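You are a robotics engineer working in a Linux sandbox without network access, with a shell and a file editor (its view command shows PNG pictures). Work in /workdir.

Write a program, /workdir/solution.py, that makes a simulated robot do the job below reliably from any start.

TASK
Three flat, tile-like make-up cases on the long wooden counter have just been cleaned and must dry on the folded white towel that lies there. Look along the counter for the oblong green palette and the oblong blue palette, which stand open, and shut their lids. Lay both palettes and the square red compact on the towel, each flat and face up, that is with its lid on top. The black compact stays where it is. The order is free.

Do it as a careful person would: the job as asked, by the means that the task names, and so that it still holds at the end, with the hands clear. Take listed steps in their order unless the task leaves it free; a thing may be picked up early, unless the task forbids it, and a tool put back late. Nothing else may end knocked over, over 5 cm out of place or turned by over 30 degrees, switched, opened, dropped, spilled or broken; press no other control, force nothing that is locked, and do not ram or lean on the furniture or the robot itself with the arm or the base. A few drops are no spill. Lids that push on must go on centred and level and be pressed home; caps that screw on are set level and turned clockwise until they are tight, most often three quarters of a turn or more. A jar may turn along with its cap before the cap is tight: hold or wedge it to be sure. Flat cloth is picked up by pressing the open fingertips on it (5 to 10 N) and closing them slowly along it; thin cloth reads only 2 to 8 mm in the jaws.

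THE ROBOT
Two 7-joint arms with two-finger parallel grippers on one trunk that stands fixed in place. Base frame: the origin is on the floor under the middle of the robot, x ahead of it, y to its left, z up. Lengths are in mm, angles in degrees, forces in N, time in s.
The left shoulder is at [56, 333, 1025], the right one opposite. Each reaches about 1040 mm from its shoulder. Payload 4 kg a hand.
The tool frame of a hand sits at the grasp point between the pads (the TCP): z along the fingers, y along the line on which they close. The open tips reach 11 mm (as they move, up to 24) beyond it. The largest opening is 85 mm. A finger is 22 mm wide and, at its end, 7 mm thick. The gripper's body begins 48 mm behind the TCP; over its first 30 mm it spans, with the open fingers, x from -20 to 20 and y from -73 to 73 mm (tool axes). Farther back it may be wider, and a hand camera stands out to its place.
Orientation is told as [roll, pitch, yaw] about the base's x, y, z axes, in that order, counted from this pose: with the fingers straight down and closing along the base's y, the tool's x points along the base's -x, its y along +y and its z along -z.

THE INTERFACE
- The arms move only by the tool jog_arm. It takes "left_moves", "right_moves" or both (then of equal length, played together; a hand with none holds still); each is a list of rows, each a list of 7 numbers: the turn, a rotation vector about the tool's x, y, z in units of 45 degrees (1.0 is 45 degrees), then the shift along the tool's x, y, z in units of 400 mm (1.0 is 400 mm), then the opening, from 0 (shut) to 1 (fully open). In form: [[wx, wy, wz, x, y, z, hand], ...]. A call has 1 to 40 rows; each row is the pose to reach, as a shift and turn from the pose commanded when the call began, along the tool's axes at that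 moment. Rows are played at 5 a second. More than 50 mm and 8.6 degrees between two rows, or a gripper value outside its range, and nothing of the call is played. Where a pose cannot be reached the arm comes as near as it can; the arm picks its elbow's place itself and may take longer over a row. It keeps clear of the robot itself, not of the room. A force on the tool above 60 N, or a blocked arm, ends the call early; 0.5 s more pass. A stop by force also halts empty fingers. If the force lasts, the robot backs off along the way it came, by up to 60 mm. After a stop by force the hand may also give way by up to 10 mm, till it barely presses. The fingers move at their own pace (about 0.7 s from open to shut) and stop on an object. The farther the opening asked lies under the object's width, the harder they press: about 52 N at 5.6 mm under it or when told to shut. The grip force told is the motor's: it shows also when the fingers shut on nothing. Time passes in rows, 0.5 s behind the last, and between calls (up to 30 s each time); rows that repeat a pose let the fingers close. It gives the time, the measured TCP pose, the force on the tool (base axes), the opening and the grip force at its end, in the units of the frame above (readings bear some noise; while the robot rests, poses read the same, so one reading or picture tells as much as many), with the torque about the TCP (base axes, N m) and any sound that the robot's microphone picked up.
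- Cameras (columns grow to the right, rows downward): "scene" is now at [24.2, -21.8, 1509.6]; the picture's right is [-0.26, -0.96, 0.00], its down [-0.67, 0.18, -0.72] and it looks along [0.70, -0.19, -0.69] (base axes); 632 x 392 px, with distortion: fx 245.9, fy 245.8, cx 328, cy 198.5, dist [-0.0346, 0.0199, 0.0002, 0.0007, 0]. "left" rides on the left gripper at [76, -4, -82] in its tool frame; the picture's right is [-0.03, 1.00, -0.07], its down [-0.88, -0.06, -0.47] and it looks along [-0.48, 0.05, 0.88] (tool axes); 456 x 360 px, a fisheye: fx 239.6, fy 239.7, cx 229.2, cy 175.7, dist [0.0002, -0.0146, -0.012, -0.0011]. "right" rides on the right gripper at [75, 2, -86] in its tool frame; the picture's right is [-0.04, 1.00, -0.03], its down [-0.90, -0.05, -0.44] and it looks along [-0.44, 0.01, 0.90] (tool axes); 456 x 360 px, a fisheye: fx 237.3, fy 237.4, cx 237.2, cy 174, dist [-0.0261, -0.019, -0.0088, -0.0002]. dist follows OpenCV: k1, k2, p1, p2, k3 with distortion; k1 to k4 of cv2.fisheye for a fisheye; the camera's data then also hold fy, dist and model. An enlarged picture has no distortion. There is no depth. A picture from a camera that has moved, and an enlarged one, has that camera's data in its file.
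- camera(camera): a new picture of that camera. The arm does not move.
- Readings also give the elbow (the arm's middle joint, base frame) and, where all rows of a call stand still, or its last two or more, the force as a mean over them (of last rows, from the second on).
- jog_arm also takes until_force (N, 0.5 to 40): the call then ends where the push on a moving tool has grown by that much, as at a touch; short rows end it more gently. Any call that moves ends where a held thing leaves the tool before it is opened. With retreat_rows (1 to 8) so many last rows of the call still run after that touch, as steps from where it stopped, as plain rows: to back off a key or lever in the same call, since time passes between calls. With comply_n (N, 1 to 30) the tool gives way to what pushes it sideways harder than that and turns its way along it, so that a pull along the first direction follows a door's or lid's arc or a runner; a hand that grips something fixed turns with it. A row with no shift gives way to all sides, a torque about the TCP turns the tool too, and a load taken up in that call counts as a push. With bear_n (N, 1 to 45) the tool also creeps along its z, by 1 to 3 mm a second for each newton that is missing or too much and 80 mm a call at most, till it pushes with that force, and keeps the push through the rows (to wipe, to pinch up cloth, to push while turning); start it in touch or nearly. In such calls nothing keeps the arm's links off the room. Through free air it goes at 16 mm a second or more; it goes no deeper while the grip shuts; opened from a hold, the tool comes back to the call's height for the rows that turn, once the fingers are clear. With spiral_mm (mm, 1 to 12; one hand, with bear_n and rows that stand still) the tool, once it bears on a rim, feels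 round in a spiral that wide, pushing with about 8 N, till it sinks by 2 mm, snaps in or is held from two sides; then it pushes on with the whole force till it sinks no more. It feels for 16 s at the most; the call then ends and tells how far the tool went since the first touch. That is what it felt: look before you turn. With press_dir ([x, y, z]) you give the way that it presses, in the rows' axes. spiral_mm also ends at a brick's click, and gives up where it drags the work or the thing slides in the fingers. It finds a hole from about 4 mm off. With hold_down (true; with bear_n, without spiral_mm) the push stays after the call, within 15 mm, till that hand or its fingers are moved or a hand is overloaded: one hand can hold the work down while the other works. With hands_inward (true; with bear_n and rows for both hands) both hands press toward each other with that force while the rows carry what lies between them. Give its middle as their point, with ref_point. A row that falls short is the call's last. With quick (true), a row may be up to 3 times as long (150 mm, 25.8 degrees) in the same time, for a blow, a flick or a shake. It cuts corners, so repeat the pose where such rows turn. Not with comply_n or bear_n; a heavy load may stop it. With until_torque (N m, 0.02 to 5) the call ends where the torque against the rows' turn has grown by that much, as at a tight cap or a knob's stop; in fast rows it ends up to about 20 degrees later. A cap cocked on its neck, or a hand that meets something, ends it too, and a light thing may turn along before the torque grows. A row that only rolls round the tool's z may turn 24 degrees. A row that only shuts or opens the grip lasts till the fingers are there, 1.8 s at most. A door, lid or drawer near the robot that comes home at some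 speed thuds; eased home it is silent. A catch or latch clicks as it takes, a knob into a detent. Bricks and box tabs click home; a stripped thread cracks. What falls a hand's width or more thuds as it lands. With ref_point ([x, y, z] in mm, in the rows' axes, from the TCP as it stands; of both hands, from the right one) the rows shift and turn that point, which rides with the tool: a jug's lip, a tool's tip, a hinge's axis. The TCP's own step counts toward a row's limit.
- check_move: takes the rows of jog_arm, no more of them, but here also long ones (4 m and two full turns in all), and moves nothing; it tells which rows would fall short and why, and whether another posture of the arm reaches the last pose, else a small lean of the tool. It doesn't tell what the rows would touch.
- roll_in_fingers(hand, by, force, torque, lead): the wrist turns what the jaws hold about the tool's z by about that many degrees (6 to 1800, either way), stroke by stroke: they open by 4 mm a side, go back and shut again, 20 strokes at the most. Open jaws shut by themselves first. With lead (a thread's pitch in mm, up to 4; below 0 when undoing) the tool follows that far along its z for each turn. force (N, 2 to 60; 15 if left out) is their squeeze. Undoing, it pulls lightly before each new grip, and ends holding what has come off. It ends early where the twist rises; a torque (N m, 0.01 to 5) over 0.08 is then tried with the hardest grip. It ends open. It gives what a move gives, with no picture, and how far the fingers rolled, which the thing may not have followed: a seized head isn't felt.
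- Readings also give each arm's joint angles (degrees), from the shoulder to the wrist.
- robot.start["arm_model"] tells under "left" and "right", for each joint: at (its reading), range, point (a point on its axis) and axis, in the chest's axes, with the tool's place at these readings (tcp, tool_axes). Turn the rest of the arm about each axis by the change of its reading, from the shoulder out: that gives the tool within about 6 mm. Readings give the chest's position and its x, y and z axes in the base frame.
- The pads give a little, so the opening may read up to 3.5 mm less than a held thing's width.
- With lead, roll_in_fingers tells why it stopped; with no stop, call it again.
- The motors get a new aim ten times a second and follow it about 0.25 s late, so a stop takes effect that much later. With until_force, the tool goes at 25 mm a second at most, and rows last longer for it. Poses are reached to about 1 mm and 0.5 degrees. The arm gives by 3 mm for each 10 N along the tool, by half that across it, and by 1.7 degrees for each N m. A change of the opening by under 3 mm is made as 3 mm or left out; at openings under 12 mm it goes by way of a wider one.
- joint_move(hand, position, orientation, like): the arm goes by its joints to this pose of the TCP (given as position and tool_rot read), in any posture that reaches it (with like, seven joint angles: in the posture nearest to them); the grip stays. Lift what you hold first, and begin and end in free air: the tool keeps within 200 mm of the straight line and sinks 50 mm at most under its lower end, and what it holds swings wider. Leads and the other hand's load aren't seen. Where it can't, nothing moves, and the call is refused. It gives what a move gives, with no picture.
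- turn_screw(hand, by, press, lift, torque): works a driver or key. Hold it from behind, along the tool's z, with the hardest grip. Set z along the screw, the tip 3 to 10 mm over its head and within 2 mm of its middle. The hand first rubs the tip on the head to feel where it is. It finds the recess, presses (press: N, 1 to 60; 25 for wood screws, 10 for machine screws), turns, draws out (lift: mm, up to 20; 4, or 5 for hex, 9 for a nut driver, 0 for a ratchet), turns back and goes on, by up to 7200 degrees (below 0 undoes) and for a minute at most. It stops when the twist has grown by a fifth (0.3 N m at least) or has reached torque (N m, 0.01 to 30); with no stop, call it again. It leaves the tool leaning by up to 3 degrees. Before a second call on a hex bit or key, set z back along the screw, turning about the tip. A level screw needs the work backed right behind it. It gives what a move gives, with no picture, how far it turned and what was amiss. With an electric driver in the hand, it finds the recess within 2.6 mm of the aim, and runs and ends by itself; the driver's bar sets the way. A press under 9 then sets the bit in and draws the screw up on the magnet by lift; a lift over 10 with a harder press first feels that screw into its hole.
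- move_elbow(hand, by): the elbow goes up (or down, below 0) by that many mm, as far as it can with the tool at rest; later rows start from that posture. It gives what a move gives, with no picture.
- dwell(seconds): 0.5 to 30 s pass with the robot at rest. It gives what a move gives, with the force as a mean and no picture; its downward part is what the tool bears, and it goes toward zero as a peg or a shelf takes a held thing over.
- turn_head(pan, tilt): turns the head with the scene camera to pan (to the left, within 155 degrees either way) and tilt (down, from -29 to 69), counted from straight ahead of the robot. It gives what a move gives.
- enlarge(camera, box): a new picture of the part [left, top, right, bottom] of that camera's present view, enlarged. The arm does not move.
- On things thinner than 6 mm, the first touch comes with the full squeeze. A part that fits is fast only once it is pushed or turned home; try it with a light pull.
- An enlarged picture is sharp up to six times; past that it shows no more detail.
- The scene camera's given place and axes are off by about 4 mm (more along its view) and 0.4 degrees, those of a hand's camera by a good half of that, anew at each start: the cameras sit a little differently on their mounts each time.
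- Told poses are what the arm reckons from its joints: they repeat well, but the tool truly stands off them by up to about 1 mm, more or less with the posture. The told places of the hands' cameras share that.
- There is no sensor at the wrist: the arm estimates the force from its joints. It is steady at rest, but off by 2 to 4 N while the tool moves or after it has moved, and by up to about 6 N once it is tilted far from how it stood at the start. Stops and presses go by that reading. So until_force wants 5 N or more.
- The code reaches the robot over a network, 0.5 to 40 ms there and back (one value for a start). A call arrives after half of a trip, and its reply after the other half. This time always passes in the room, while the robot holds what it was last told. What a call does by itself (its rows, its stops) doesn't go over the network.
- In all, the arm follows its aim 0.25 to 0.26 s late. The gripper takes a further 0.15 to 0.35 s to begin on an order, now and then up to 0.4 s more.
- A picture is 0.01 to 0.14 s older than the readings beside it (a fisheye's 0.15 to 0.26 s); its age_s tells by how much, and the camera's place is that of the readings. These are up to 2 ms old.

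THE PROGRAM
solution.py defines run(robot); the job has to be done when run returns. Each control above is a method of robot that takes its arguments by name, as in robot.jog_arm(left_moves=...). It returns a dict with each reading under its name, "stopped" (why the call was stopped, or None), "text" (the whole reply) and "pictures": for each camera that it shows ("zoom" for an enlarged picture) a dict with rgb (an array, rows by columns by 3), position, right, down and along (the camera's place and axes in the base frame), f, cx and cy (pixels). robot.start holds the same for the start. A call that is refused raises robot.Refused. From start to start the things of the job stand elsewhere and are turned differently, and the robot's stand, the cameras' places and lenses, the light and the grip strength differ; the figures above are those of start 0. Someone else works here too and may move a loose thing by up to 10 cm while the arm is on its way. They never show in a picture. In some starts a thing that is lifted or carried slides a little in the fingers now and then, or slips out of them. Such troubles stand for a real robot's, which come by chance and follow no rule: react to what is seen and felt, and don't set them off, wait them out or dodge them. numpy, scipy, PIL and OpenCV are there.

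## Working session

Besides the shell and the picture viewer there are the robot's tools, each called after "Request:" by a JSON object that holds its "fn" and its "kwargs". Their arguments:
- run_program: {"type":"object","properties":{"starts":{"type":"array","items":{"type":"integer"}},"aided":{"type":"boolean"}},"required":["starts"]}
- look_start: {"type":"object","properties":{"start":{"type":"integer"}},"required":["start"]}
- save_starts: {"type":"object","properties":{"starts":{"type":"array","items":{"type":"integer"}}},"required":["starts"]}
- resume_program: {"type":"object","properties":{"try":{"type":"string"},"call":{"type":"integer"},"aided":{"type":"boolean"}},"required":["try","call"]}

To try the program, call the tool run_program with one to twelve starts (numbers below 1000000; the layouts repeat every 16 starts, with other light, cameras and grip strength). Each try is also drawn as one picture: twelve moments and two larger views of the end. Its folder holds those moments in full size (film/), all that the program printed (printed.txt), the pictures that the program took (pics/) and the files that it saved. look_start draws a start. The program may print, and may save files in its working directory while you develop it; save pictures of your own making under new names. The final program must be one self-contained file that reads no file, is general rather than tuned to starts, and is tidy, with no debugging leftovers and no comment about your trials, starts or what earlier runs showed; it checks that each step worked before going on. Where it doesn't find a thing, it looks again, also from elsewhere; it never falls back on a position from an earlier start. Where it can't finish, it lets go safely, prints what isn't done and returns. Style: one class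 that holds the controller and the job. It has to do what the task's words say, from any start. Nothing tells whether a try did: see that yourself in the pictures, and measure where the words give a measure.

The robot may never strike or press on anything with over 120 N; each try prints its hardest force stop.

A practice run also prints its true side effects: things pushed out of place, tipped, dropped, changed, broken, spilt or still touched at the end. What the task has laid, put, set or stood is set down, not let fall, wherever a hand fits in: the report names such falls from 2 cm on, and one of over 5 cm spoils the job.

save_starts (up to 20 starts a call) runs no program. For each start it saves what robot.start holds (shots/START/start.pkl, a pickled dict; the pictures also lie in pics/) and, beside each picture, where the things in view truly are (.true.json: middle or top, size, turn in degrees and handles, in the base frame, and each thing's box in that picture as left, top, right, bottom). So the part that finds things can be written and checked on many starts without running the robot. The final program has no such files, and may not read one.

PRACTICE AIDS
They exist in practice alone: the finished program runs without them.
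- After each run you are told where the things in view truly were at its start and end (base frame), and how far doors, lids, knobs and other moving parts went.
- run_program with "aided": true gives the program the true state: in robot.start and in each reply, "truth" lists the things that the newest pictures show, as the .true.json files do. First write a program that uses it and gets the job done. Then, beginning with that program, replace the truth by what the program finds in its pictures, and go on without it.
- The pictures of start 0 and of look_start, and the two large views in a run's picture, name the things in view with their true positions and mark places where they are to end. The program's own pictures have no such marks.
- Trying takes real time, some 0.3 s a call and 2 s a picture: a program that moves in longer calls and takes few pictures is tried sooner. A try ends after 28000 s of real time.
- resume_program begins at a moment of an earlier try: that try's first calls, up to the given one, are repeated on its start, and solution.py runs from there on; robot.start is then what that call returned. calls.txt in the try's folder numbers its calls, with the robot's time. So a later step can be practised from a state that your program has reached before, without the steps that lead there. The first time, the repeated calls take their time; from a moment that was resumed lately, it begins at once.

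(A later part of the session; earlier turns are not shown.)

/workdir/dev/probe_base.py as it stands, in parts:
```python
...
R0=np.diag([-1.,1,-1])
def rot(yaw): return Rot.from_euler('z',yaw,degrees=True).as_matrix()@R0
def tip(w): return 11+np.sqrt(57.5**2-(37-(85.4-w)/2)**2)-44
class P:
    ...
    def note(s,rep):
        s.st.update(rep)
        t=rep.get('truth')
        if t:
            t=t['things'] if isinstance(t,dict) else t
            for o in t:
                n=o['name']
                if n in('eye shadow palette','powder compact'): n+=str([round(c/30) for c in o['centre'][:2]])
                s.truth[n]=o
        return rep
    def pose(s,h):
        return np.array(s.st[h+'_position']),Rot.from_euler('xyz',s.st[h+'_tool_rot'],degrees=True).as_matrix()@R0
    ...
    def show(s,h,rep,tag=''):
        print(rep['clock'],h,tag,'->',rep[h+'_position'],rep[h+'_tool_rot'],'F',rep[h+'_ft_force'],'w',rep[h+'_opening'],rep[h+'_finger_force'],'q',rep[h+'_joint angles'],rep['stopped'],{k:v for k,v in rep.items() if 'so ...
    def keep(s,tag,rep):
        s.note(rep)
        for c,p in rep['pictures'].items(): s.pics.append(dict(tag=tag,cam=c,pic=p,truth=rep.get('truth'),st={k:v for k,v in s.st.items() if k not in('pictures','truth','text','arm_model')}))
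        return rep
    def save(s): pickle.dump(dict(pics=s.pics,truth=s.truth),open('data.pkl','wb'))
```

```bash
cd /workdir; ls runs/004_start0 runs/004_start0/pics | head -80; grep -v -E "^(right|chest|head|left_)" runs/004_start0/printed.txt | cut -c1-420
```

```text
runs/004_start0:
calls.txt
data.pkl
film
film.png
pics
printed.txt
solution.py

runs/004_start0/pics:
000_left.json
000_left.png
000_right.json
000_right.png
000_scene.json
000_scene.png
006_zoom.json
006_zoom.png
007_zoom.json
007_zoom.png
009_zoom.json
009_zoom.png
014_left.json
014_left.png
016_left.json
016_left.png
018_left.json
018_left.png
021_left.json
021_left.png
023_left.json
023_left.png
025_left.json
025_left.png
027_left.json
027_left.png
030_left.json
030_left.png
033_zoom.json
033_zoom.png
<class 'list'>
9.8 left  -> [279.8, 640.0, 1119.7] [0.0, -0.1, 179.8] F [0.7, 0.9, -0.2] w 85.1 0.0 q [-50.6, 8.9, 5.0, 83.1, -0.7, 88.0, 55.8] None {}
clock: 9.8
14.8 right  -> [280.2, -639.8, 1120.1] [-0.2, 0.1, 179.9] F [0.7, 0.4, 0.6] w 85.1 0.0 q [-48.7, 9.0, 7.6, 83.1, -1.4, 88.2, 56.2] None {}
clock: 16.0
2.70 times; it has an f, cx and cy of its own {'position': array([2.440e+01, 1.000e-01, 1.505e+03]), 'right': array([ 7.e-04, -1.e+00,  0.e+00]), 'down': array([-7.325e-01, -5.000e-04, -6.808e-01]), 'along': array([ 6.808e-01,  5.000e-04, -7.325e-01]), 'f': 664.2, 'cx': 626.5, 'cy': 190.5, 'age_s': 0.051, 'rgb': (389, 632, 3)}
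{'name': 'green eye shadow palette lid', 'centre': [583.0, 275.0, 877.0], 'handles': [[583.0, 282.0, 906.0]], 'moves': 'turns', 'axis': [-1.0, -0.07, 0.0], 'pivot': [584.0, 266.0, 850.0], 'now': 104.2, 'shut_open': [0.0, 115.0]}
19.7 left [ 551.   238.1 1010. ] -> [552.7, 239.8, 1011.4] [0.3, 0.2, 180.0] F [-0.6, 1.3, -0.8] w 85.1 0.0 q [1.4, 28.6, -14.5, 76.1, 6.9, 75.9, -15.7] None {}
clock: 19.7
left joints allow a turn about the tool's z of: [230.0, -210.0]
{'position': array([ 628.2,  242.5, 1093.8]), 'right': array([-0.0331, -0.9964,  0.0789]), 'down': array([-0.8792,  0.0665,  0.4718]), 'along': array([-0.4753, -0.0537, -0.8782]), 'f': 427.5, 'cx': 225.7, 'cy': 401.3, 'age_s': 0.197, 'rgb': (456, 456, 3)}
21.9 left [581.5 301.6 954. ] -> [581.1, 301.1, 954.1] [-0.3, 0.0, -175.8] F [-1.1, 2.4, -0.4] w 0.0 41.5 q [-4.7, 33.9, -13.5, 77.9, 8.3, 69.2, -13.7] None {}
22.9 left [581.5 301.6 916. ] -> [581.8, 301.6, 915.5] [0.2, -0.1, -175.8] F [-0.6, 0.2, 0.7] w 0.0 41.6 q [-4.9, 36.2, -13.1, 81.5, 8.4, 63.3, -13.8] None {}
24.3 left [583.2 278.  917. ] -> [582.7, 277.4, 917.8] [-0.3, 0.0, -175.8] F [-1.1, 0.0, -0.1] w 0.0 41.5 q [-1.7, 36.4, -12.8, 80.6, 8.8, 64.1, -16.7] None {}
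90 {'name': 'green eye shadow palette lid', 'centre': [585.0, 258.0, 878.0], 'handles': [[584.0, 264.0, 907.0]], 'moves': 'turns', 'axis': [-1.0, -0.09, 0.0], 'pivot': [585.0, 250.0, 850.0], 'now': 101.6, 'shut_open': [0.0, 115.0]}
25.4 left [584.2 263.  916.1] -> [584.3, 263.7, 915.7] [0.2, -0.1, -175.8] F [-1.9, 0.5, 0.6] w 0.0 41.5 q [-0.6, 36.9, -13.0, 80.1, 8.4, 64.0, -17.8] None {}
70 {'name': 'green eye shadow palette lid', 'centre': [586.0, 245.0, 878.0], 'handles': [[586.0, 250.0, 907.0]], 'moves': 'turns', 'axis': [-1.0, -0.09, 0.0], 'pivot': [587.0, 237.0, 850.0], 'now': 100.6, 'shut_open': [0.0, 115.0]}
26.5 left [585.2 249.2 910.2] -> [585.5, 248.9, 910.1] [0.2, -0.1, -175.8] F [-0.8, -0.2, -2.2] w 0.0 41.7 q [1.1, 37.6, -12.9, 79.9, 8.5, 63.5, -19.4] None {}
50 {'name': 'green eye shadow palette lid', 'centre': [587.0, 230.0, 878.0], 'handles': [[587.0, 235.0, 908.0]], 'moves': 'turns', 'axis': [-1.0, -0.09, 0.0], 'pivot': [588.0, 223.0, 850.0], 'now': 98.9, 'shut_open': [0.0, 115.0]}
27.6 left [585.9 238.3 899.8] -> [585.8, 238.2, 900.9] [-0.2, 0.5, -175.8] F [0.4, 1.2, 2.2] w 0.0 41.5 q [2.7, 38.1, -12.4, 80.8, 9.1, 61.7, -21.1] None {}
30 {'name': 'green eye shadow palette lid', 'centre': [588.0, 220.0, 878.0], 'handles': [[587.0, 224.0, 908.0]], 'moves': 'turns', 'axis': [-1.0, -0.09, 0.0], 'pivot': [588.0, 214.0, 850.0], 'now': 97.7, 'shut_open': [0.0, 115.0]}
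28.7 left [586.3 232.8 890. ] -> [586.5, 232.7, 895.4] [0.1, 0.0, -175.8] F [-3.3, 2.6, 9.8] w 0.0 41.7 q [3.1, 39.0, -12.5, 80.3, 8.8, 61.7, -21.2] None {}
15 {'name': 'green eye shadow palette lid', 'centre': [589.0, 216.0, 879.0], 'handles': [[588.0, 218.0, 908.0]], 'moves': 'turns', 'axis': [-1.0, -0.08, 0.0], 'pivot': [589.0, 211.0, 850.0], 'now': 94.1, 'shut_open': [0.0, 115.0]}
29.8 left [586.3 232.8 868. ] -> [586.9, 232.6, 895.4] [0.2, 0.0, -175.9] F [-1.8, 0.6, 1.2] w 0.0 42.0 q [3.0, 39.0, -12.5, 80.2, 8.7, 61.7, -21.1] stopped in row 3 (left hand): the force on the tool changed by as much as was asked; the commanded pose now lies on the row's line, as far along as the tool got {}
clock: 29.8
left joints allow a turn about the tool's z of: [230.0, -200.0]
stopped in row 3 (left hand): the force on the tool changed by as much as was asked; the commanded pose now lies on the row's line, as far along as the tool got
{'name': 'green eye shadow palette lid', 'centre': [589.0, 215.0, 879.0], 'handles': [[589.0, 217.0, 908.0]], 'moves': 'turns', 'axis': [-1.0, -0.08, 0.0], 'pivot': [589.0, 211.0, 850.0], 'now': 94.2, 'shut_open': [0.0, 115.0]}
31.3 left [586.3 232.8 868. ] -> [587.4, 232.2, 895.3] [0.0, 0.2, -175.9] F [-0.6, 0.5, 1.3] w 0.0 41.8 q [3.3, 39.0, -12.3, 80.2, 8.8, 61.6, -21.3] stopped in row 5 (left hand): the force on the tool changed by as much as was asked; the commanded pose now lies on the row's line, as far along as the tool got {}
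clock: 31.3
left joints allow a turn about the tool's z of: [230.0, -200.0]
stopped in row 5 (left hand): the force on the tool changed by as much as was asked; the commanded pose now lies on the row's line, as far along as the tool got
{'name': 'green eye shadow palette lid', 'centre': [590.0, 215.0, 879.0], 'handles': [[589.0, 217.0, 908.0]], 'moves': 'turns', 'axis': [-1.0, -0.08, 0.0], 'pivot': [590.0, 211.0, 850.0], 'now': 94.1, 'shut_open': [0.0, 115.0]}
33.3 left [586.3 232.8 868. ] -> [587.6, 232.9, 895.3] [-0.1, 0.1, -175.9] F [-0.6, 1.0, 1.2] w 0.0 41.9 q [3.4, 39.1, -12.1, 80.0, 8.8, 61.8, -21.1] stopped in row 7 (left hand): the force on the tool changed by as much as was asked; the commanded pose now lies on the row's line, as far along as the tool got {}
clock: 33.3
left joints allow a turn about the tool's z of: [230.0, -200.0]
stopped in row 7 (left hand): the force on the tool changed by as much as was asked; the commanded pose now lies on the row's line, as far along as the tool got
{'name': 'green eye shadow palette lid', 'centre': [590.0, 215.0, 879.0], 'handles': [[590.0, 217.0, 908.0]], 'moves': 'turns', 'axis': [-1.0, -0.08, 0.0], 'pivot': [590.0, 210.0, 850.0], 'now': 94.9, 'shut_open': [0.0, 115.0]}
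34.0 left [586.3 232.8 928. ] -> [585.3, 233.2, 927.1] [-0.2, -0.4, -175.9] F [-1.3, -0.1, -1.2] w 0.0 41.9 q [3.3, 37.1, -12.4, 77.2, 8.1, 66.9, -20.6] None {}
35.4 left [ 557.   182.1 1010. ] -> [558.2, 181.0, 1010.5] [0.0, -0.2, -180.0] F [-1.5, 0.2, 0.9] w 85.1 0.0 q [8.6, 31.5, -14.0, 71.3, 7.4, 78.3, -22.2] None {}
36.5 left [592.  182.1 890. ] -> [592.1, 182.3, 890.2] [-0.2, -0.3, -176.0] F [-0.9, -0.7, -0.4] w 76.3 0.0 q [9.3, 41.5, -11.3, 76.2, 8.4, 63.5, -25.5] None {}
39.0 left [592.  182.1 845. ] -> [592.0, 182.4, 869.6] [0.2, 0.2, -176.0] F [-1.8, -1.6, 1.9] w 76.3 0.3 q [9.1, 42.4, -11.1, 78.6, 8.5, 59.5, -25.6] stopped in row 10 (left hand): the force on the tool changed by as much as was asked; the commanded pose now lies on the row's line, as far along as the tool got {}
39.7 left [592.  182.4 877. ] -> [591.8, 182.8, 876.7] [0.3, 0.2, -176.0] F [0.3, -0.1, -0.8] w 76.3 0.1 q [9.0, 41.9, -11.2, 78.1, 8.3, 60.4, -25.4] None {}
41.2 left [592.  182.4 877. ] -> [592.0, 181.7, 876.9] [-0.2, -0.2, -176.1] F [-0.5, 0.6, -0.7] w 51.3 0.1 q [9.5, 42.3, -10.9, 77.2, 8.5, 61.5, -25.7] None {}
42.9 left [ 592.   182.4 1007. ] -> [591.2, 182.4, 1007.1] [-0.2, 0.2, -176.1] F [-1.5, 0.4, -0.8] w 51.3 0.0 q [9.8, 35.6, -11.2, 64.5, 6.9, 80.4, -24.0] None {}
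46.7 left [ 640.  -20. 1007.] -> [639.3, -19.8, 1006.5] [0.1, 0.4, -179.7] F [-1.5, 0.7, -1.6] w 51.3 0.0 q [30.7, 66.7, -44.4, 2.1, 43.9, 111.4, -32.5] None {}
52.0 left [640. -20. 937.] -> [640.7, -20.3, 937.8] [0.0, -0.3, -179.8] F [-0.7, 1.2, 1.7] w 51.3 0.7 q [22.3, 65.6, -51.3, 25.8, 45.6, 97.4, -42.6] None {}
53.3 left [640.7 -20.3 937.8] -> [641.4, -20.4, 938.0] [0.0, -0.3, -179.8] F [-0.5, 0.1, 1.0] w 72.4 0.0 q [22.4, 65.7, -51.3, 25.4, 45.6, 97.6, -42.4] None {}
54.5 left [ 640.7  -20.3 1037.8] -> [639.5, -19.8, 1006.1] [0.1, 0.3, -179.8] F [0.5, 0.4, -0.8] w 72.4 0.1 q [31.0, 67.1, -47.4, 1.2, 47.1, 111.8, -32.1] None {}
```

View /workdir/runs/004_start0/film.png

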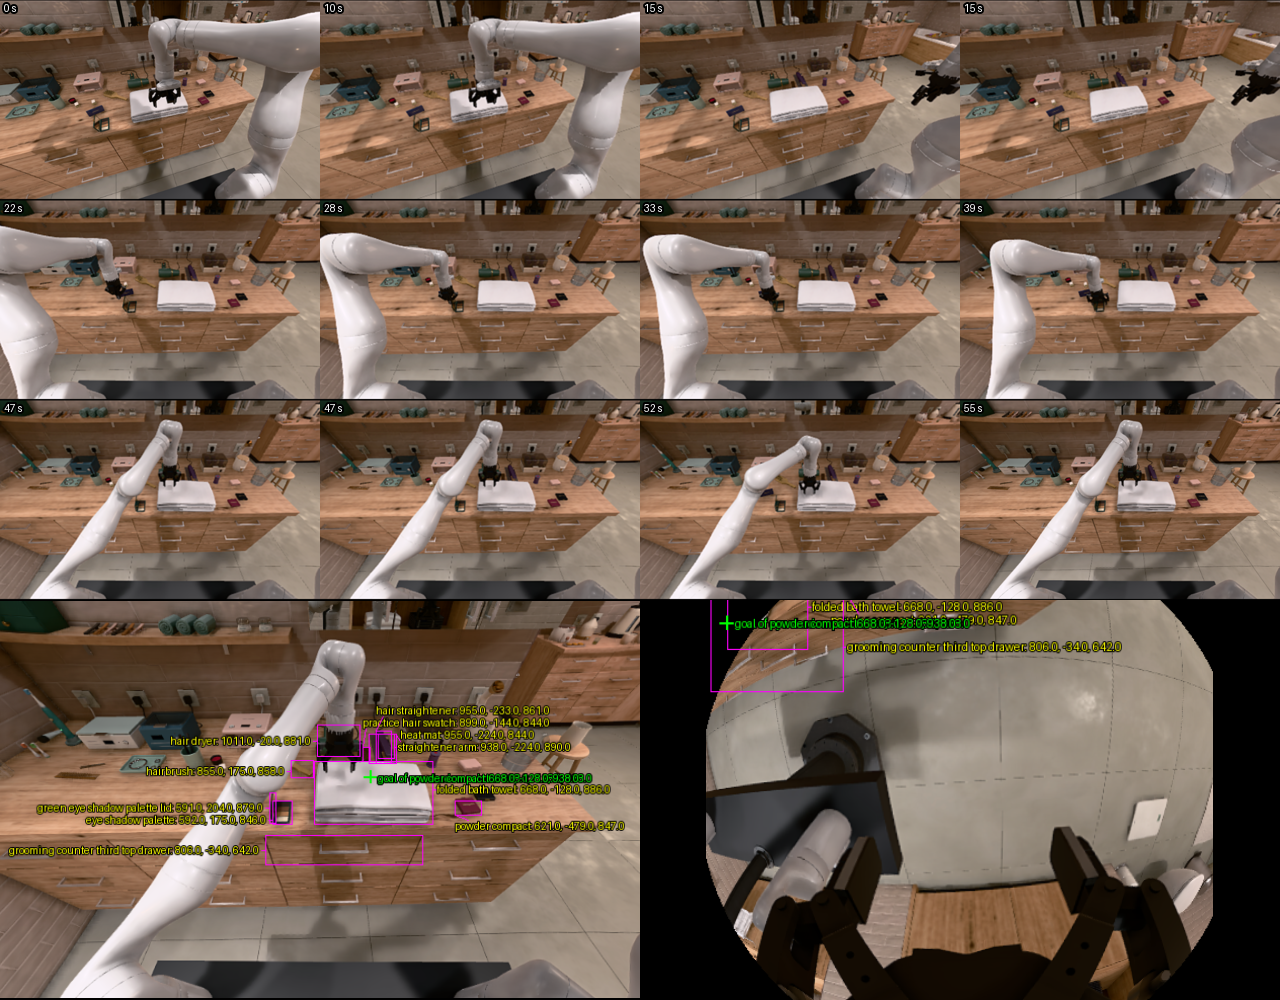

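```bash
cd /workdir; python3 -c "
import cv2,numpy as np
r=lambda n:cv2.imread('runs/004_start0/pics/'+n+'.png')
W=np.zeros((389+456,1400,3),np.uint8)
W[:389,:632]=r('006_zoom');W[:389,640:1272]=r('007_zoom');W[389:,:456]=r('009_zoom');W[389:,460:916]=r('033_zoom');W[389:749,920:1376]=r('016_left')
cv2.imwrite('v/a.png',W)
"; grep -n -B3 -A22 "2.70 times" runs/004_start0/printed.txt | cut -c1-300 | head -60; cat runs/004_start0/calls.txt | head -12 | cut -c1-200
```

```text
41-chest position: [0.0, 0.1, 1024.8]
42-chest axes: [[1.0, 0.0, 0.0], [0.0, 1.0, 0.0], [0.0, 0.0, 1.0]]
43-head pan, tilt: [0.0, 47.1] dict_keys(['stopped', 'text', 'clock', 'left_position', 'left_tool_rot', 'left_ft_force', 'left_wrist_torque', 'left_opening', 'left_finger_force', 'left_joint angles', 'left_elbow', 'right_position', 'right_tool_rot', 'right_ft_force', 'right_wrist_torque', 'right_ope
44:2.70 times; it has an f, cx and cy of its own {'position': array([2.440e+01, 1.000e-01, 1.505e+03]), 'right': array([ 7.e-04, -1.e+00,  0.e+00]), 'down': array([-7.325e-01, -5.000e-04, -6.808e-01]), 'along': array([ 6.808e-01,  5.000e-04, -7.325e-01]), 'f': 664.2, 'cx': 626.5, 'cy': 190.5, 'age_s
45-{'name': 'green eye shadow palette lid', 'centre': [583.0, 275.0, 877.0], 'handles': [[583.0, 282.0, 906.0]], 'moves': 'turns', 'axis': [-1.0, -0.07, 0.0], 'pivot': [584.0, 266.0, 850.0], 'now': 104.2, 'shut_open': [0.0, 115.0]}
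46-19.7 left [ 551.   238.1 1010. ] -> [552.7, 239.8, 1011.4] [0.3, 0.2, 180.0] F [-0.6, 1.3, -0.8] w 85.1 0.0 q [1.4, 28.6, -14.5, 76.1, 6.9, 75.9, -15.7] None {}
47-clock: 19.7
48-left_position: [552.7, 239.8, 1011.4]
49-left_tool_rot: [0.3, 0.2, 180.0]
50-left_ft_force: [-0.6, 1.3, -0.8]
51-left_wrist_torque: [-0.1, -0.15, -0.12]
52-left_opening: 85.1
53-left_finger_force: 0.0
54-left_joint angles: [1.4, 28.6, -14.5, 76.1, 6.9, 75.9, -15.7]
55-left_elbow: [260.0, 331.1, 1395.1]
56-right_position: [280.2, -639.8, 1120.1]
57-right_tool_rot: [-0.2, 0.0, 180.0]
58-right_ft_force: [-0.6, 0.7, 0.7]
59-right_wrist_torque: [-0.06, -0.13, -0.05]
60-right_opening: 85.1
61-right_finger_force: 0.0
62-right_joint angles: [-48.7, 9.0, 7.6, 83.0, -1.3, 88.2, 56.2]
63-right_elbow: [100.0, -384.0, 1439.9]
64-left joints allow a turn about the tool's z of: [230.0, -210.0]
65-chest position: [0.0, 0.1, 1024.8]
66-chest axes: [[1.0, 0.0, 0.0], [0.0, 1.0, 0.0], [0.0, 0.0, 1.0]]
1 9.8 s joint_move
2 14.8 s joint_move
3 16.0 s turn_head
4 16.0 s enlarge
5 16.0 s enlarge
6 19.7 s jog_arm
7 19.7 s enlarge
8 21.9 s jog_arm
9 22.9 s jog_arm
10 24.3 s jog_arm
11 24.3 s camera
12 25.4 s jog_arm
```

View /workdir/v/a.png

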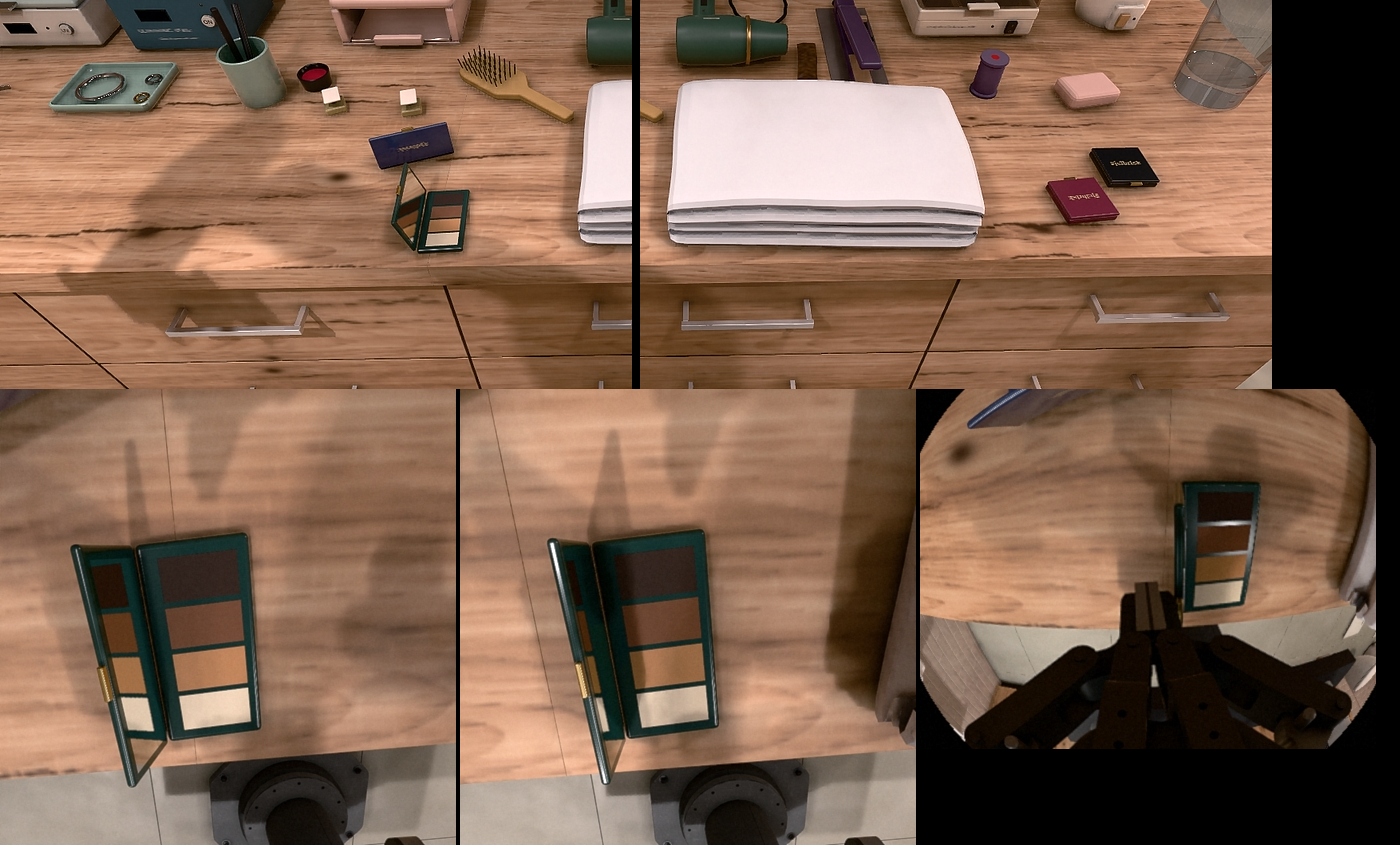

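```bash
cd /workdir; python3 -c "
import pickle
d=pickle.load(open('runs/004_start0/data.pkl','rb'))
print([(p['tag'],p['cam']) for p in d['pics']])"; sed -n 43p runs/004_start0/printed.txt
cat >> dev/probe_base.py <<'EOF'
UP=np.array([0,0,1.])
def turn(axis,deg): return Rot.from_rotvec(np.asarray(axis,float)*np.radians(deg)).as_matrix()
def split(R):
    z=R[:,2]; ax=np.cross(-UP,z); n=np.linalg.norm(ax); t=ax/n*np.arctan2(n,-z[2]) if n>1e-9 else np.zeros(3)
    Q=Rot.from_rotvec(-t).as_matrix()@R@R0
    return np.degrees(np.arctan2(Q[1,0],Q[0,0]))%360,t
def poses(s,h,lst,w=None,step=45,astep=7.5,hold=0,**kw):
    p0,Ra=s.pose(h); a=p0; ya,ta=split(Ra); rows=[]
    if w is not None: s.open[h]=w
    for b,Rb in lst:
        b=np.array(b,float); yb,tb=split(Rb)
        n=max(1,int(np.ceil(max(np.linalg.norm(b-a)/step,np.hypot(yb-ya,np.degrees(np.linalg.norm(tb-ta)))*1.1/astep))))
        for i in range(1,n+1):
            f=i/n; R=Rot.from_rotvec(ta+(tb-ta)*f).as_matrix()@rot(ya+(yb-ya)*f)
            rows.append([*(np.degrees(Rot.from_matrix(Ra.T@R).as_rotvec())/45),*(Ra.T@(a+(b-a)*f-p0)/400),s.open[h]/85])
        a,ya,ta=b,yb,tb
    rows+=[rows[-1]]*hold
    rep=s.note(s.r.jog_arm(**{h+'_moves':[[float(v) for v in r] for r in rows]},**kw))
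    s.show(h,rep,np.round(b,1))
    ex=[l for l in rep['text'].split('\n') if not l.startswith(('left','right','chest','head','clock','stopped'))]
    if ex: print('    TEXT',ex)
    return rep
P.poses=poses
def tr(s,cam,name):
    t=s.r.camera(camera=cam)['truth']
    lid=[o for o in t if o['name'].startswith(name)]
    if not lid: print('   not seen',[ (o['name'],o['centre'],o.get('tilt')) for o in t if 'pal' in o['name']]); return None,None
    lid=lid[0]
    base=min([o for o in t if o['name'] in('eye shadow palette','powder compact')] or [dict(centre=[0,0,0])],key=lambda o:np.linalg.norm(np.subtract(o['centre'],lid['pivot'])))
    print('   TRUE',lid['now'],lid['pivot'],base['centre'],base.get('yaw'),base.get('tilt'))
    return lid,base
P.tr=tr
EOF
cat dev/probe_base.py > solution.py; cat >> solution.py <<'EOF'
def run(robot):
    s=P(robot)
    try: go(s,robot)
    finally: s.save()
def go(s,robot):
    h='left'
    s.note(robot.joint_move(hand='left',position=[280,640,1120],orientation=[0,0,180],like=[-55,5,0,90,0,85,55]))
    s.note(robot.joint_move(hand='right',position=[280,-640,1120],orientation=[0,0,180],like=[-55,5,0,90,0,85,55]))
    s.note(robot.turn_head(pan=0,tilt=47))
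    lid,base=s.tr('scene','green'); s.note(robot.camera(camera='scene')); tw=s.truth['folded bath towel']
    W=base['size'][1]; yaw=base['yaw']; piv=np.array(lid['pivot']); z0=base['foot_top_z'][0]
    def frame(yaw):
        u=turn(UP,yaw)[:,0]; return u,np.cross(UP,u)
    u,v=frame(yaw); sg=1 if u[0]>0 else -1
    def pinch(piv,yaw,th,r):
        u,v=frame(yaw); t=np.radians(th); d=-v*np.cos(t)+UP*np.sin(t); n=v*np.sin(t)+UP*np.cos(t)
        x=sg*u; z=-d
        return piv+d*(r+24)+n*2.2,np.c_[x,np.cross(z,x),z]
    th=lid['now']
    p,R=pinch(piv,yaw,th,W+40)
    s.poses(h,[(p+UP*60,R),(p,R)],w=26); s.tr(h,'green')
    s.poses(h,[pinch(piv,yaw,th,W-14)],step=12); s.tr(h,'green')
    s.poses(h,[pinch(piv,yaw,th,W-14)],w=0); s.tr(h,'green')
    s.poses(h,[pinch(piv+UP*3,yaw,th,W-14)]); s.tr(h,'green')
    piv2=piv+[0,25,0]; yaw2=yaw+10
    s.poses(h,[pinch(piv2+UP*3,yaw2,th,W-14),pinch(piv2+UP*.5,yaw2,th,W-14)],step=10,astep=4); s.tr(h,'green')
    for a,b in((th,90),(90,75),(75,62)):
        s.poses(h,[pinch(piv2+UP*.5,yaw2,t,W-14) for t in np.linspace(a,b,6)[1:]]); s.tr(h,'green')
    s.poses(h,[pinch(piv2+UP*.5,yaw2,62,W-14)],w=18); s.tr(h,'green')
    s.poses(h,[pinch(piv2+UP*.5,yaw2,62,W+20)],step=12); lid,base=s.tr(h,'green')
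    u,v=frame(yaw2); R=pinch(piv2,yaw2,90,0)[1]; r=W-10
    def push(th):
        t=np.radians(th); return piv2+v*(-r*np.cos(t)+4.5*np.sin(t)-7*np.sin(t))+UP*(r*np.sin(t)+4.5*np.cos(t)+24),R
    s.poses(h,[(push(62)[0]+UP*35,R)],w=0)
    for a,b in((62,45),(45,30),(30,15),(15,6)):
        s.poses(h,[push(t) for t in np.linspace(a,b,4)],step=8); s.tr(h,'green')
    q=push(6)[0]
    for dz in (3,5,7,9,12):
        s.poses(h,[(q-UP*dz,R)],step=2,hold=2); s.tr(h,'green')
    s.poses(h,[(q+UP*90,R)],w=78); lid,base=s.tr(h,'green')
    s.keep('closed',robot.enlarge(camera='left',box=[100,20,360,225]))
    c=np.array(lid['centre']); u,v=frame(base.get('yaw',yaw2)); x=sg*u; Rg=np.c_[x,np.cross(-UP,x),-UP]@turn([0,1,0],20)
    def grasp(c,Rg,hgt): return np.r_[c[:2],hgt+11*np.sin(np.radians(20))]-Rg[:,2]*tip(W),Rg
    s.poses(h,[grasp(c,Rg,z0+40)]); s.tr(h,'green')
    s.poses(h,[grasp(c,Rg,z0-12)],step=3,until_force=6); print('tip z',(s.pose(h)[0]+Rg[:,2]*tip(78))[2]-11*np.sin(np.radians(20)),z0)
    s.poses(h,[grasp(c,Rg,z0+1.5)])
    s.poses(h,[grasp(c,Rg,z0+1.5)],w=W-8); s.tr(h,'green')
    s.poses(h,[grasp(c,Rg,z0+115)],step=20); s.tr(h,'green')
    s.keep('held',robot.enlarge(camera='left',box=[70,90,390,340]))
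    g=np.array(tw['centre'])+[-40,90,0]; Rp=rot(145)@turn([0,1,0],20)
    s.poses(h,[grasp(g,Rp,z0+115)],step=30); s.tr(h,'green')
    for dz in (6,3,1,-1,-3,-5):
        s.poses(h,[grasp(g,Rp,tw['top_z']+1.5+dz)],step=4,hold=2); s.tr(h,'green')
    s.poses(h,[grasp(g,Rp,tw['top_z']+1.5)],step=4)
    s.poses(h,[grasp(g,Rp,tw['top_z']+1.5)],w=W+14)
    s.poses(h,[grasp(g,Rp,tw['top_z']+60)],step=15); s.tr(h,'green')
EOF
```

```text
[('zl', 'zoom'), ('zr', 'zoom'), ('zabove', 'zoom'), ('zabove2', 'zoom')]
head pan, tilt: [0.0, 47.1] dict_keys(['stopped', 'text', 'clock', 'left_position', 'left_tool_rot', 'left_ft_force', 'left_wrist_torque', 'left_opening', 'left_finger_force', 'left_joint angles', 'left_elbow', 'right_position', 'right_tool_rot', 'right_ft_force', 'right_wrist_torque', 'right_opening', 'right_finger_force', 'right_joint angles', 'right_elbow', 'chest position', 'chest axes', 'head pan, tilt', 'truth', 'pictures']) dict_keys([])
```

Request:
{"fn": "run_program", "kwargs": {"starts": [4,3], "aided": true}}

```text
start 4: the program ran to its end; ended at 74 s after 74 calls; force stops 0; side effects: none; picture: runs/005_start4/film.png
truly, at the start (base frame, mm): green eye shadow palette lid middle [603.0, 228.0, 870.0], turned to 114.1 degrees (shut 0.0, open 115.0); eye shadow palette middle [643.0, 212.0, 840.0], turned 69.0 degrees; folded bath towel middle [612.0, -158.0, 880.0]; blue eye shadow palette lid middle [667.0, 587.0, 873.0], turned to 97.3 degrees (shut 0.0, open 115.0); eye shadow palette middle [698.0, 601.0, 840.0], turned 114.0 degrees; powder compact middle [535.0, -410.0, 840.0], turned 18.0 degrees
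truly, at the end (base frame, mm): green eye shadow palette lid middle [573.0, -69.0, 943.0], turned to 19.3 degrees (shut 0.0, open 115.0); eye shadow palette middle [572.0, -71.0, 926.0], turned -36.0 degrees; folded bath towel middle [612.0, -158.0, 880.0]; blue eye shadow palette lid middle [667.0, 587.0, 873.0], turned to 97.3 degrees (shut 0.0, open 115.0); eye shadow palette middle [698.0, 601.0, 840.0], turned 114.0 degrees; powder compact middle [535.0, -410.0, 840.0], turned 18.0 degrees; practice hair swatch middle [880.0, -181.0, 837.0], its own corners [[960.0, -204.0, 837.0], [961.0, -175.0, 837.0], [799.0, -161.0, 837.0], [799.0, -190.0, 837.0]], 100% lying open; hairbrush middle [826.0, 128.0, 852.0], turned 99.0 degrees; red powder compact lid middle [535.0, -411.0, 847.0], turned to -0.0 degrees (shut 0.0, open 115.0); hair dryer middle [1000.0, -64.0, 874.0], turned -93.0 degrees; straightener arm middle [914.0, -263.0, 884.0], turned to 9.0 degrees (shut 9.0, open 0.0); grooming counter third top drawer middle [794.0, -65.0, 635.0], slid to 0.0 (shut 0.0, open 480.0)
truly, parts that move: green eye shadow palette lid turns from 0 (shut) to 115 (open) degrees: 114.1 at the start, 19.3 to 114.1 on the way, 19.3 at the end; blue eye shadow palette lid turns from 0 (shut) to 115 (open) degrees: 97.3 at the start, 97.3 to 97.3 on the way, 97.3 at the end; red powder compact lid turns from 0 (shut) to 115 (open) degrees: -0 at the start, -0 to -0 on the way, -0 at the end; nail lamp long key slides from 0 (shut) to 3 (open) mm: -0 at the start, -0 to -0 on the way, -0 at the end; grooming counter second top drawer slides from 0 (shut) to 480 (open) mm: 0 at the start, 0 to 0 on the way, 0 at the end; nail lamp short key slides from 0 (shut) to 3 (open) mm: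 -0 at the start, -0 to -0 on the way, -0 at the end; nail lamp tray slides from 0 (shut) to 110 (open) mm: 0 at the start, 0 to 0 on the way, 0 at the end; grooming counter third top drawer slides from 0 (shut) to 480 (open) mm: 0 at the start, 0 to 0 on the way, 0 at the end
.5, 4.1] w 59.8 67.7 q [24.6, 46.0, 8.9, 76.1, 15.4, 61.9, -104.7] None {}
   TRUE 19.3 [590.0, 254.0, 844.0] [618.0, 247.0, 840.0] 77.0 1
58.5 left [614.7 240.4 973.1] -> [614.2, 241.6, 971.4] [0.1, 19.6, -101.0] F [0.1, -0.1, -0.6] w 59.8 86.1 q [24.2, 39.0, 9.3, 67.6, 14.1, 76.2, -99.6] None {}
   TRUE 19.3 [589.0, 255.0, 954.0] [617.0, 249.0, 950.0] 77.0 1
62.7 left [566.5 -64.2 973.1] -> [567.5, -64.7, 972.4] [-0.4, 20.1, 145.0] F [0.8, 0.2, -3.5] w 59.8 86.1 q [24.8, 37.6, -25.3, 74.1, 23.0, 52.7, -18.8] None {}
   TRUE 19.3 [591.0, -48.0, 956.0] [574.0, -71.0, 952.0] -37.0 0
64.7 left [566.5 -64.2 954.6] -> [566.9, -63.1, 954.4] [0.4, 19.8, 145.4] F [-1.0, -1.6, -1.1] w 59.8 86.4 q [24.2, 38.4, -25.1, 76.1, 22.9, 50.0, -19.0] None {}
   TRUE 19.3 [590.0, -47.0, 938.0] [573.0, -70.0, 934.0] -37.0 1
65.8 left [566.5 -64.2 951.6] -> [566.0, -64.8, 952.6] [-0.3, 20.0, 144.6] F [0.1, -1.2, -2.3] w 59.8 86.8 q [24.8, 38.5, -24.8, 76.3, 23.5, 49.7, -19.2] None {}
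   TRUE 19.3 [590.0, -48.0, 936.0] [572.0, -71.0, 932.0] -37.0 0
67.0 left [566.5 -64.2 949.6] -> [566.2, -63.8, 948.9] [0.1, 20.2, 144.8] F [-0.4, -0.8, -2.1] w 59.8 86.7 q [24.4, 38.5, -24.9, 77.2, 23.4, 48.5, -19.2] None {}
   TRUE 19.3 [590.0, -47.0, 932.0] [572.0, -70.0, 928.0] -37.0 1
68.2 left [566.5 -64.2 947.6] -> [566.7, -63.9, 947.7] [0.4, 19.9, 145.4] F [-0.1, 0.5, -2.9] w 59.8 86.6 q [24.4, 38.8, -24.8, 76.7, 23.1, 49.0, -19.4] None {}
   TRUE 19.3 [590.0, -47.0, 931.0] [573.0, -71.0, 927.0] -36.0 1
69.3 left [566.5 -64.2 945.6] -> [566.6, -65.1, 945.9] [-0.4, 20.0, 145.1] F [0.4, -0.1, -1.8] w 59.8 86.8 q [25.2, 38.8, -24.2, 76.9, 23.8, 48.8, -20.1] None {}
   TRUE 19.3 [590.0, -48.0, 929.0] [573.0, -71.0, 925.0] -36.0 0
70.5 left [566.5 -64.2 943.6] -> [566.7, -63.9, 943.8] [0.0, 19.7, 144.7] F [-0.6, -1.9, -0.3] w 59.8 87.0 q [24.6, 39.1, -24.7, 76.8, 23.4, 48.8, -19.1] None {}
   TRUE 19.3 [590.0, -47.0, 927.0] [573.0, -70.0, 923.0] -37.0 1
71.5 left [566.5 -64.2 948.6] -> [566.7, -63.3, 948.1] [0.1, 20.4, 144.8] F [0.0, -0.7, -4.7] w 59.8 86.9 q [24.4, 38.4, -24.8, 77.4, 23.4, 48.2, -19.2] None {}
72.7 left [566.5 -64.2 948.6] -> [566.1, -65.0, 948.7] [0.0, 19.8, 145.2] F [0.2, 0.7, -2.4] w 72.4 0.0 q [24.9, 38.7, -24.5, 76.5, 23.3, 49.3, -19.6] None {}
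74.0 left [ 566.5  -64.2 1007.1] -> [566.3, -63.8, 1007.5] [0.0, 19.9, 145.2] F [-0.4, -1.7, -3.3] w 72.4 0.1 q [24.6, 35.9, -25.8, 70.2, 21.0, 58.0, -16.9] None {}
   TRUE 19.3 [589.0, -48.0, 931.0] [572.0, -71.0, 926.0] -36.0 0

start 3: the program ran to its end; ended at 72 s after 74 calls; force stops 0; side effects: none; picture: runs/005_start3/film.png
truly, at the start (base frame, mm): green eye shadow palette lid middle [610.0, 271.0, 867.0], turned to 112.4 degrees (shut 0.0, open 115.0); eye shadow palette middle [568.0, 289.0, 835.0], turned -113.0 degrees; folded bath towel middle [624.0, -172.0, 874.0]; blue eye shadow palette lid middle [660.0, 470.0, 871.0], turned to 91.4 degrees (shut 0.0, open 115.0); eye shadow palette middle [641.0, 441.0, 835.0], turned -34.0 degrees; powder compact middle [615.0, -458.0, 835.0], turned -176.0 degrees
truly, at the end (base frame, mm): green eye shadow palette lid middle [584.0, -85.0, 927.0], turned to -0.0 degrees (shut 0.0, open 115.0); eye shadow palette middle [584.0, -85.0, 920.0], turned 145.0 degrees; folded bath towel middle [623.0, -172.0, 874.0]; blue eye shadow palette lid middle [660.0, 470.0, 871.0], turned to 91.4 degrees (shut 0.0, open 115.0); eye shadow palette middle [641.0, 441.0, 835.0], turned -34.0 degrees; powder compact middle [615.0, -458.0, 835.0], turned -176.0 degrees; hairbrush middle [776.0, 101.0, 846.0], turned 119.0 degrees; practice hair swatch middle [882.0, -167.0, 832.0], its own corners [[963.0, -189.0, 831.0], [963.0, -160.0, 831.0], [801.0, -148.0, 831.0], [801.0, -177.0, 831.0]], 100% lying open; hair dryer middle [1001.0, -49.0, 869.0], turned -92.0 degrees; straightener arm middle [917.0, -248.0, 878.0], turned to 9.0 degrees (shut 9.0, open 0.0); red powder compact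 lid middle [615.0, -458.0, 843.0], turned to -0.0 degrees (shut 0.0, open 115.0); heat mat middle [934.0, -249.0, 832.0], turned 88.0 degrees; grooming counter third top drawer middle [795.0, -52.0, 630.0], slid to 0.0 (shut 0.0, open 480.0); hair straightener middle [934.0, -258.0, 849.0], turned -92.0 degrees
truly, parts that move: green eye shadow palette lid turns from 0 (shut) to 115 (open) degrees: 112.4 at the start, -0 to 115 on the way, -0 at the end; blue eye shadow palette lid turns from 0 (shut) to 115 (open) degrees: 91.4 at the start, 91.4 to 91.4 on the way, 91.4 at the end; grooming counter second top drawer slides from 0 (shut) to 480 (open) mm: 0 at the start, 0 to 0 on the way, 0 at the end; nail lamp tray slides from 0 (shut) to 110 (open) mm: 0 at the start, 0 to 0 on the way, 0 at the end; straightener arm turns from 9 (shut) to 0 (open) degrees: 9 at the start, 9 to 9 on the way, 9 at the end; grooming counter third top drawer slides from 0 (shut) to 480 (open) mm: 0 at the start, 0 to 0 on the way, 0 at the end; red powder compact lid turns from 0 (shut) to 115 (open) degrees: -0 at the start, -0 to -0 on the way, -0 at the end
2 71.0 q [24.4, 41.5, 15.7, 88.0, 12.0, 52.4, -97.0] None {}
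   TRUE -0.0 [620.0, 296.0, 839.0] [590.0, 303.0, 835.0] -103.0 0
56.0 left [585.6 296.8 966.3] -> [585.4, 297.5, 966.0] [0.2, 19.8, -103.3] F [1.1, 0.9, -1.1] w 67.2 71.2 q [24.6, 33.1, 16.3, 80.4, 12.0, 67.0, -92.2] None {}
   TRUE -0.0 [620.0, 297.0, 952.0] [590.0, 304.0, 947.0] -104.0 1
60.4 left [578.8 -78.3 966.3] -> [578.9, -78.4, 964.5] [-0.1, 20.0, 145.1] F [-1.0, -0.8, -0.4] w 67.2 70.7 q [28.7, 39.4, -19.2, 70.7, 18.3, 52.6, -15.6] None {}
   TRUE -0.0 [567.0, -111.0, 949.0] [585.0, -85.0, 945.0] 145.0 2
62.4 left [578.8 -78.3 947.8] -> [579.3, -78.6, 947.5] [-0.2, 19.9, 145.2] F [0.1, 0.1, 1.1] w 67.2 70.9 q [28.9, 40.3, -18.7, 72.2, 18.7, 50.2, -16.2] None {}
   TRUE -0.0 [568.0, -111.0, 932.0] [585.0, -85.0, 928.0] 145.0 2
63.5 left [578.8 -78.3 944.8] -> [578.6, -78.5, 944.6] [-0.2, 19.9, 144.7] F [-0.7, -0.6, 1.5] w 67.2 70.8 q [28.7, 40.4, -18.8, 72.7, 18.8, 49.7, -15.8] None {}
   TRUE -0.0 [566.0, -111.0, 929.0] [585.0, -85.0, 925.0] 144.0 2
64.6 left [578.8 -78.3 942.8] -> [578.7, -78.3, 943.3] [0.3, 20.2, 144.8] F [-0.7, -1.4, 1.2] w 67.2 70.8 q [28.4, 40.3, -19.0, 73.3, 18.6, 48.9, -15.7] None {}
   TRUE -0.0 [567.0, -111.0, 928.0] [585.0, -86.0, 923.0] 144.0 2
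65.8 left [578.8 -78.3 940.8] -> [579.1, -78.3, 940.5] [-0.1, 20.0, 145.2] F [-1.0, -1.4, 1.6] w 67.2 70.7 q [28.9, 40.5, -18.5, 73.1, 18.9, 49.0, -16.4] None {}
   TRUE -0.0 [567.0, -111.0, 925.0] [585.0, -85.0, 921.0] 145.0 2
66.9 left [578.8 -78.3 938.8] -> [579.0, -78.3, 938.9] [-0.2, 20.0, 145.2] F [-0.8, -1.1, 2.0] w 67.2 71.2 q [29.0, 40.6, -18.4, 73.3, 19.0, 48.7, -16.5] None {}
   TRUE -0.0 [567.0, -111.0, 923.0] [585.0, -85.0, 919.0] 145.0 2
68.1 left [578.8 -78.3 936.8] -> [578.3, -78.3, 937.2] [0.2, 19.7, 144.8] F [0.1, -2.1, 1.9] w 67.2 70.6 q [28.6, 40.8, -18.9, 73.2, 18.7, 48.9, -15.7] None {}
   TRUE -0.0 [566.0, -111.0, 922.0] [584.0, -85.0, 917.0] 144.0 2
69.0 left [578.8 -78.3 941.8] -> [578.2, -78.2, 941.3] [-0.2, 20.1, 144.6] F [-0.2, -2.8, -1.7] w 67.2 71.3 q [28.8, 40.4, -18.7, 73.3, 18.9, 48.9, -15.9] None {}
70.2 left [578.8 -78.3 941.8] -> [579.3, -77.9, 941.6] [-0.2, 20.1, 145.1] F [-0.5, -1.5, -0.8] w 76.0 0.0 q [29.0, 40.4, -18.4, 73.1, 18.9, 49.1, -16.4] None {}
71.6 left [ 578.8  -78.3 1000.3] -> [578.9, -78.2, 1000.2] [0.6, 19.9, 145.4] F [-0.1, -0.6, 0.6] w 76.0 0.0 q [28.3, 37.9, -19.9, 66.5, 16.6, 58.0, -13.9] None {}
   TRUE -0.0 [566.0, -110.0, 924.0] [584.0, -85.0, 920.0] 145.0 1
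```

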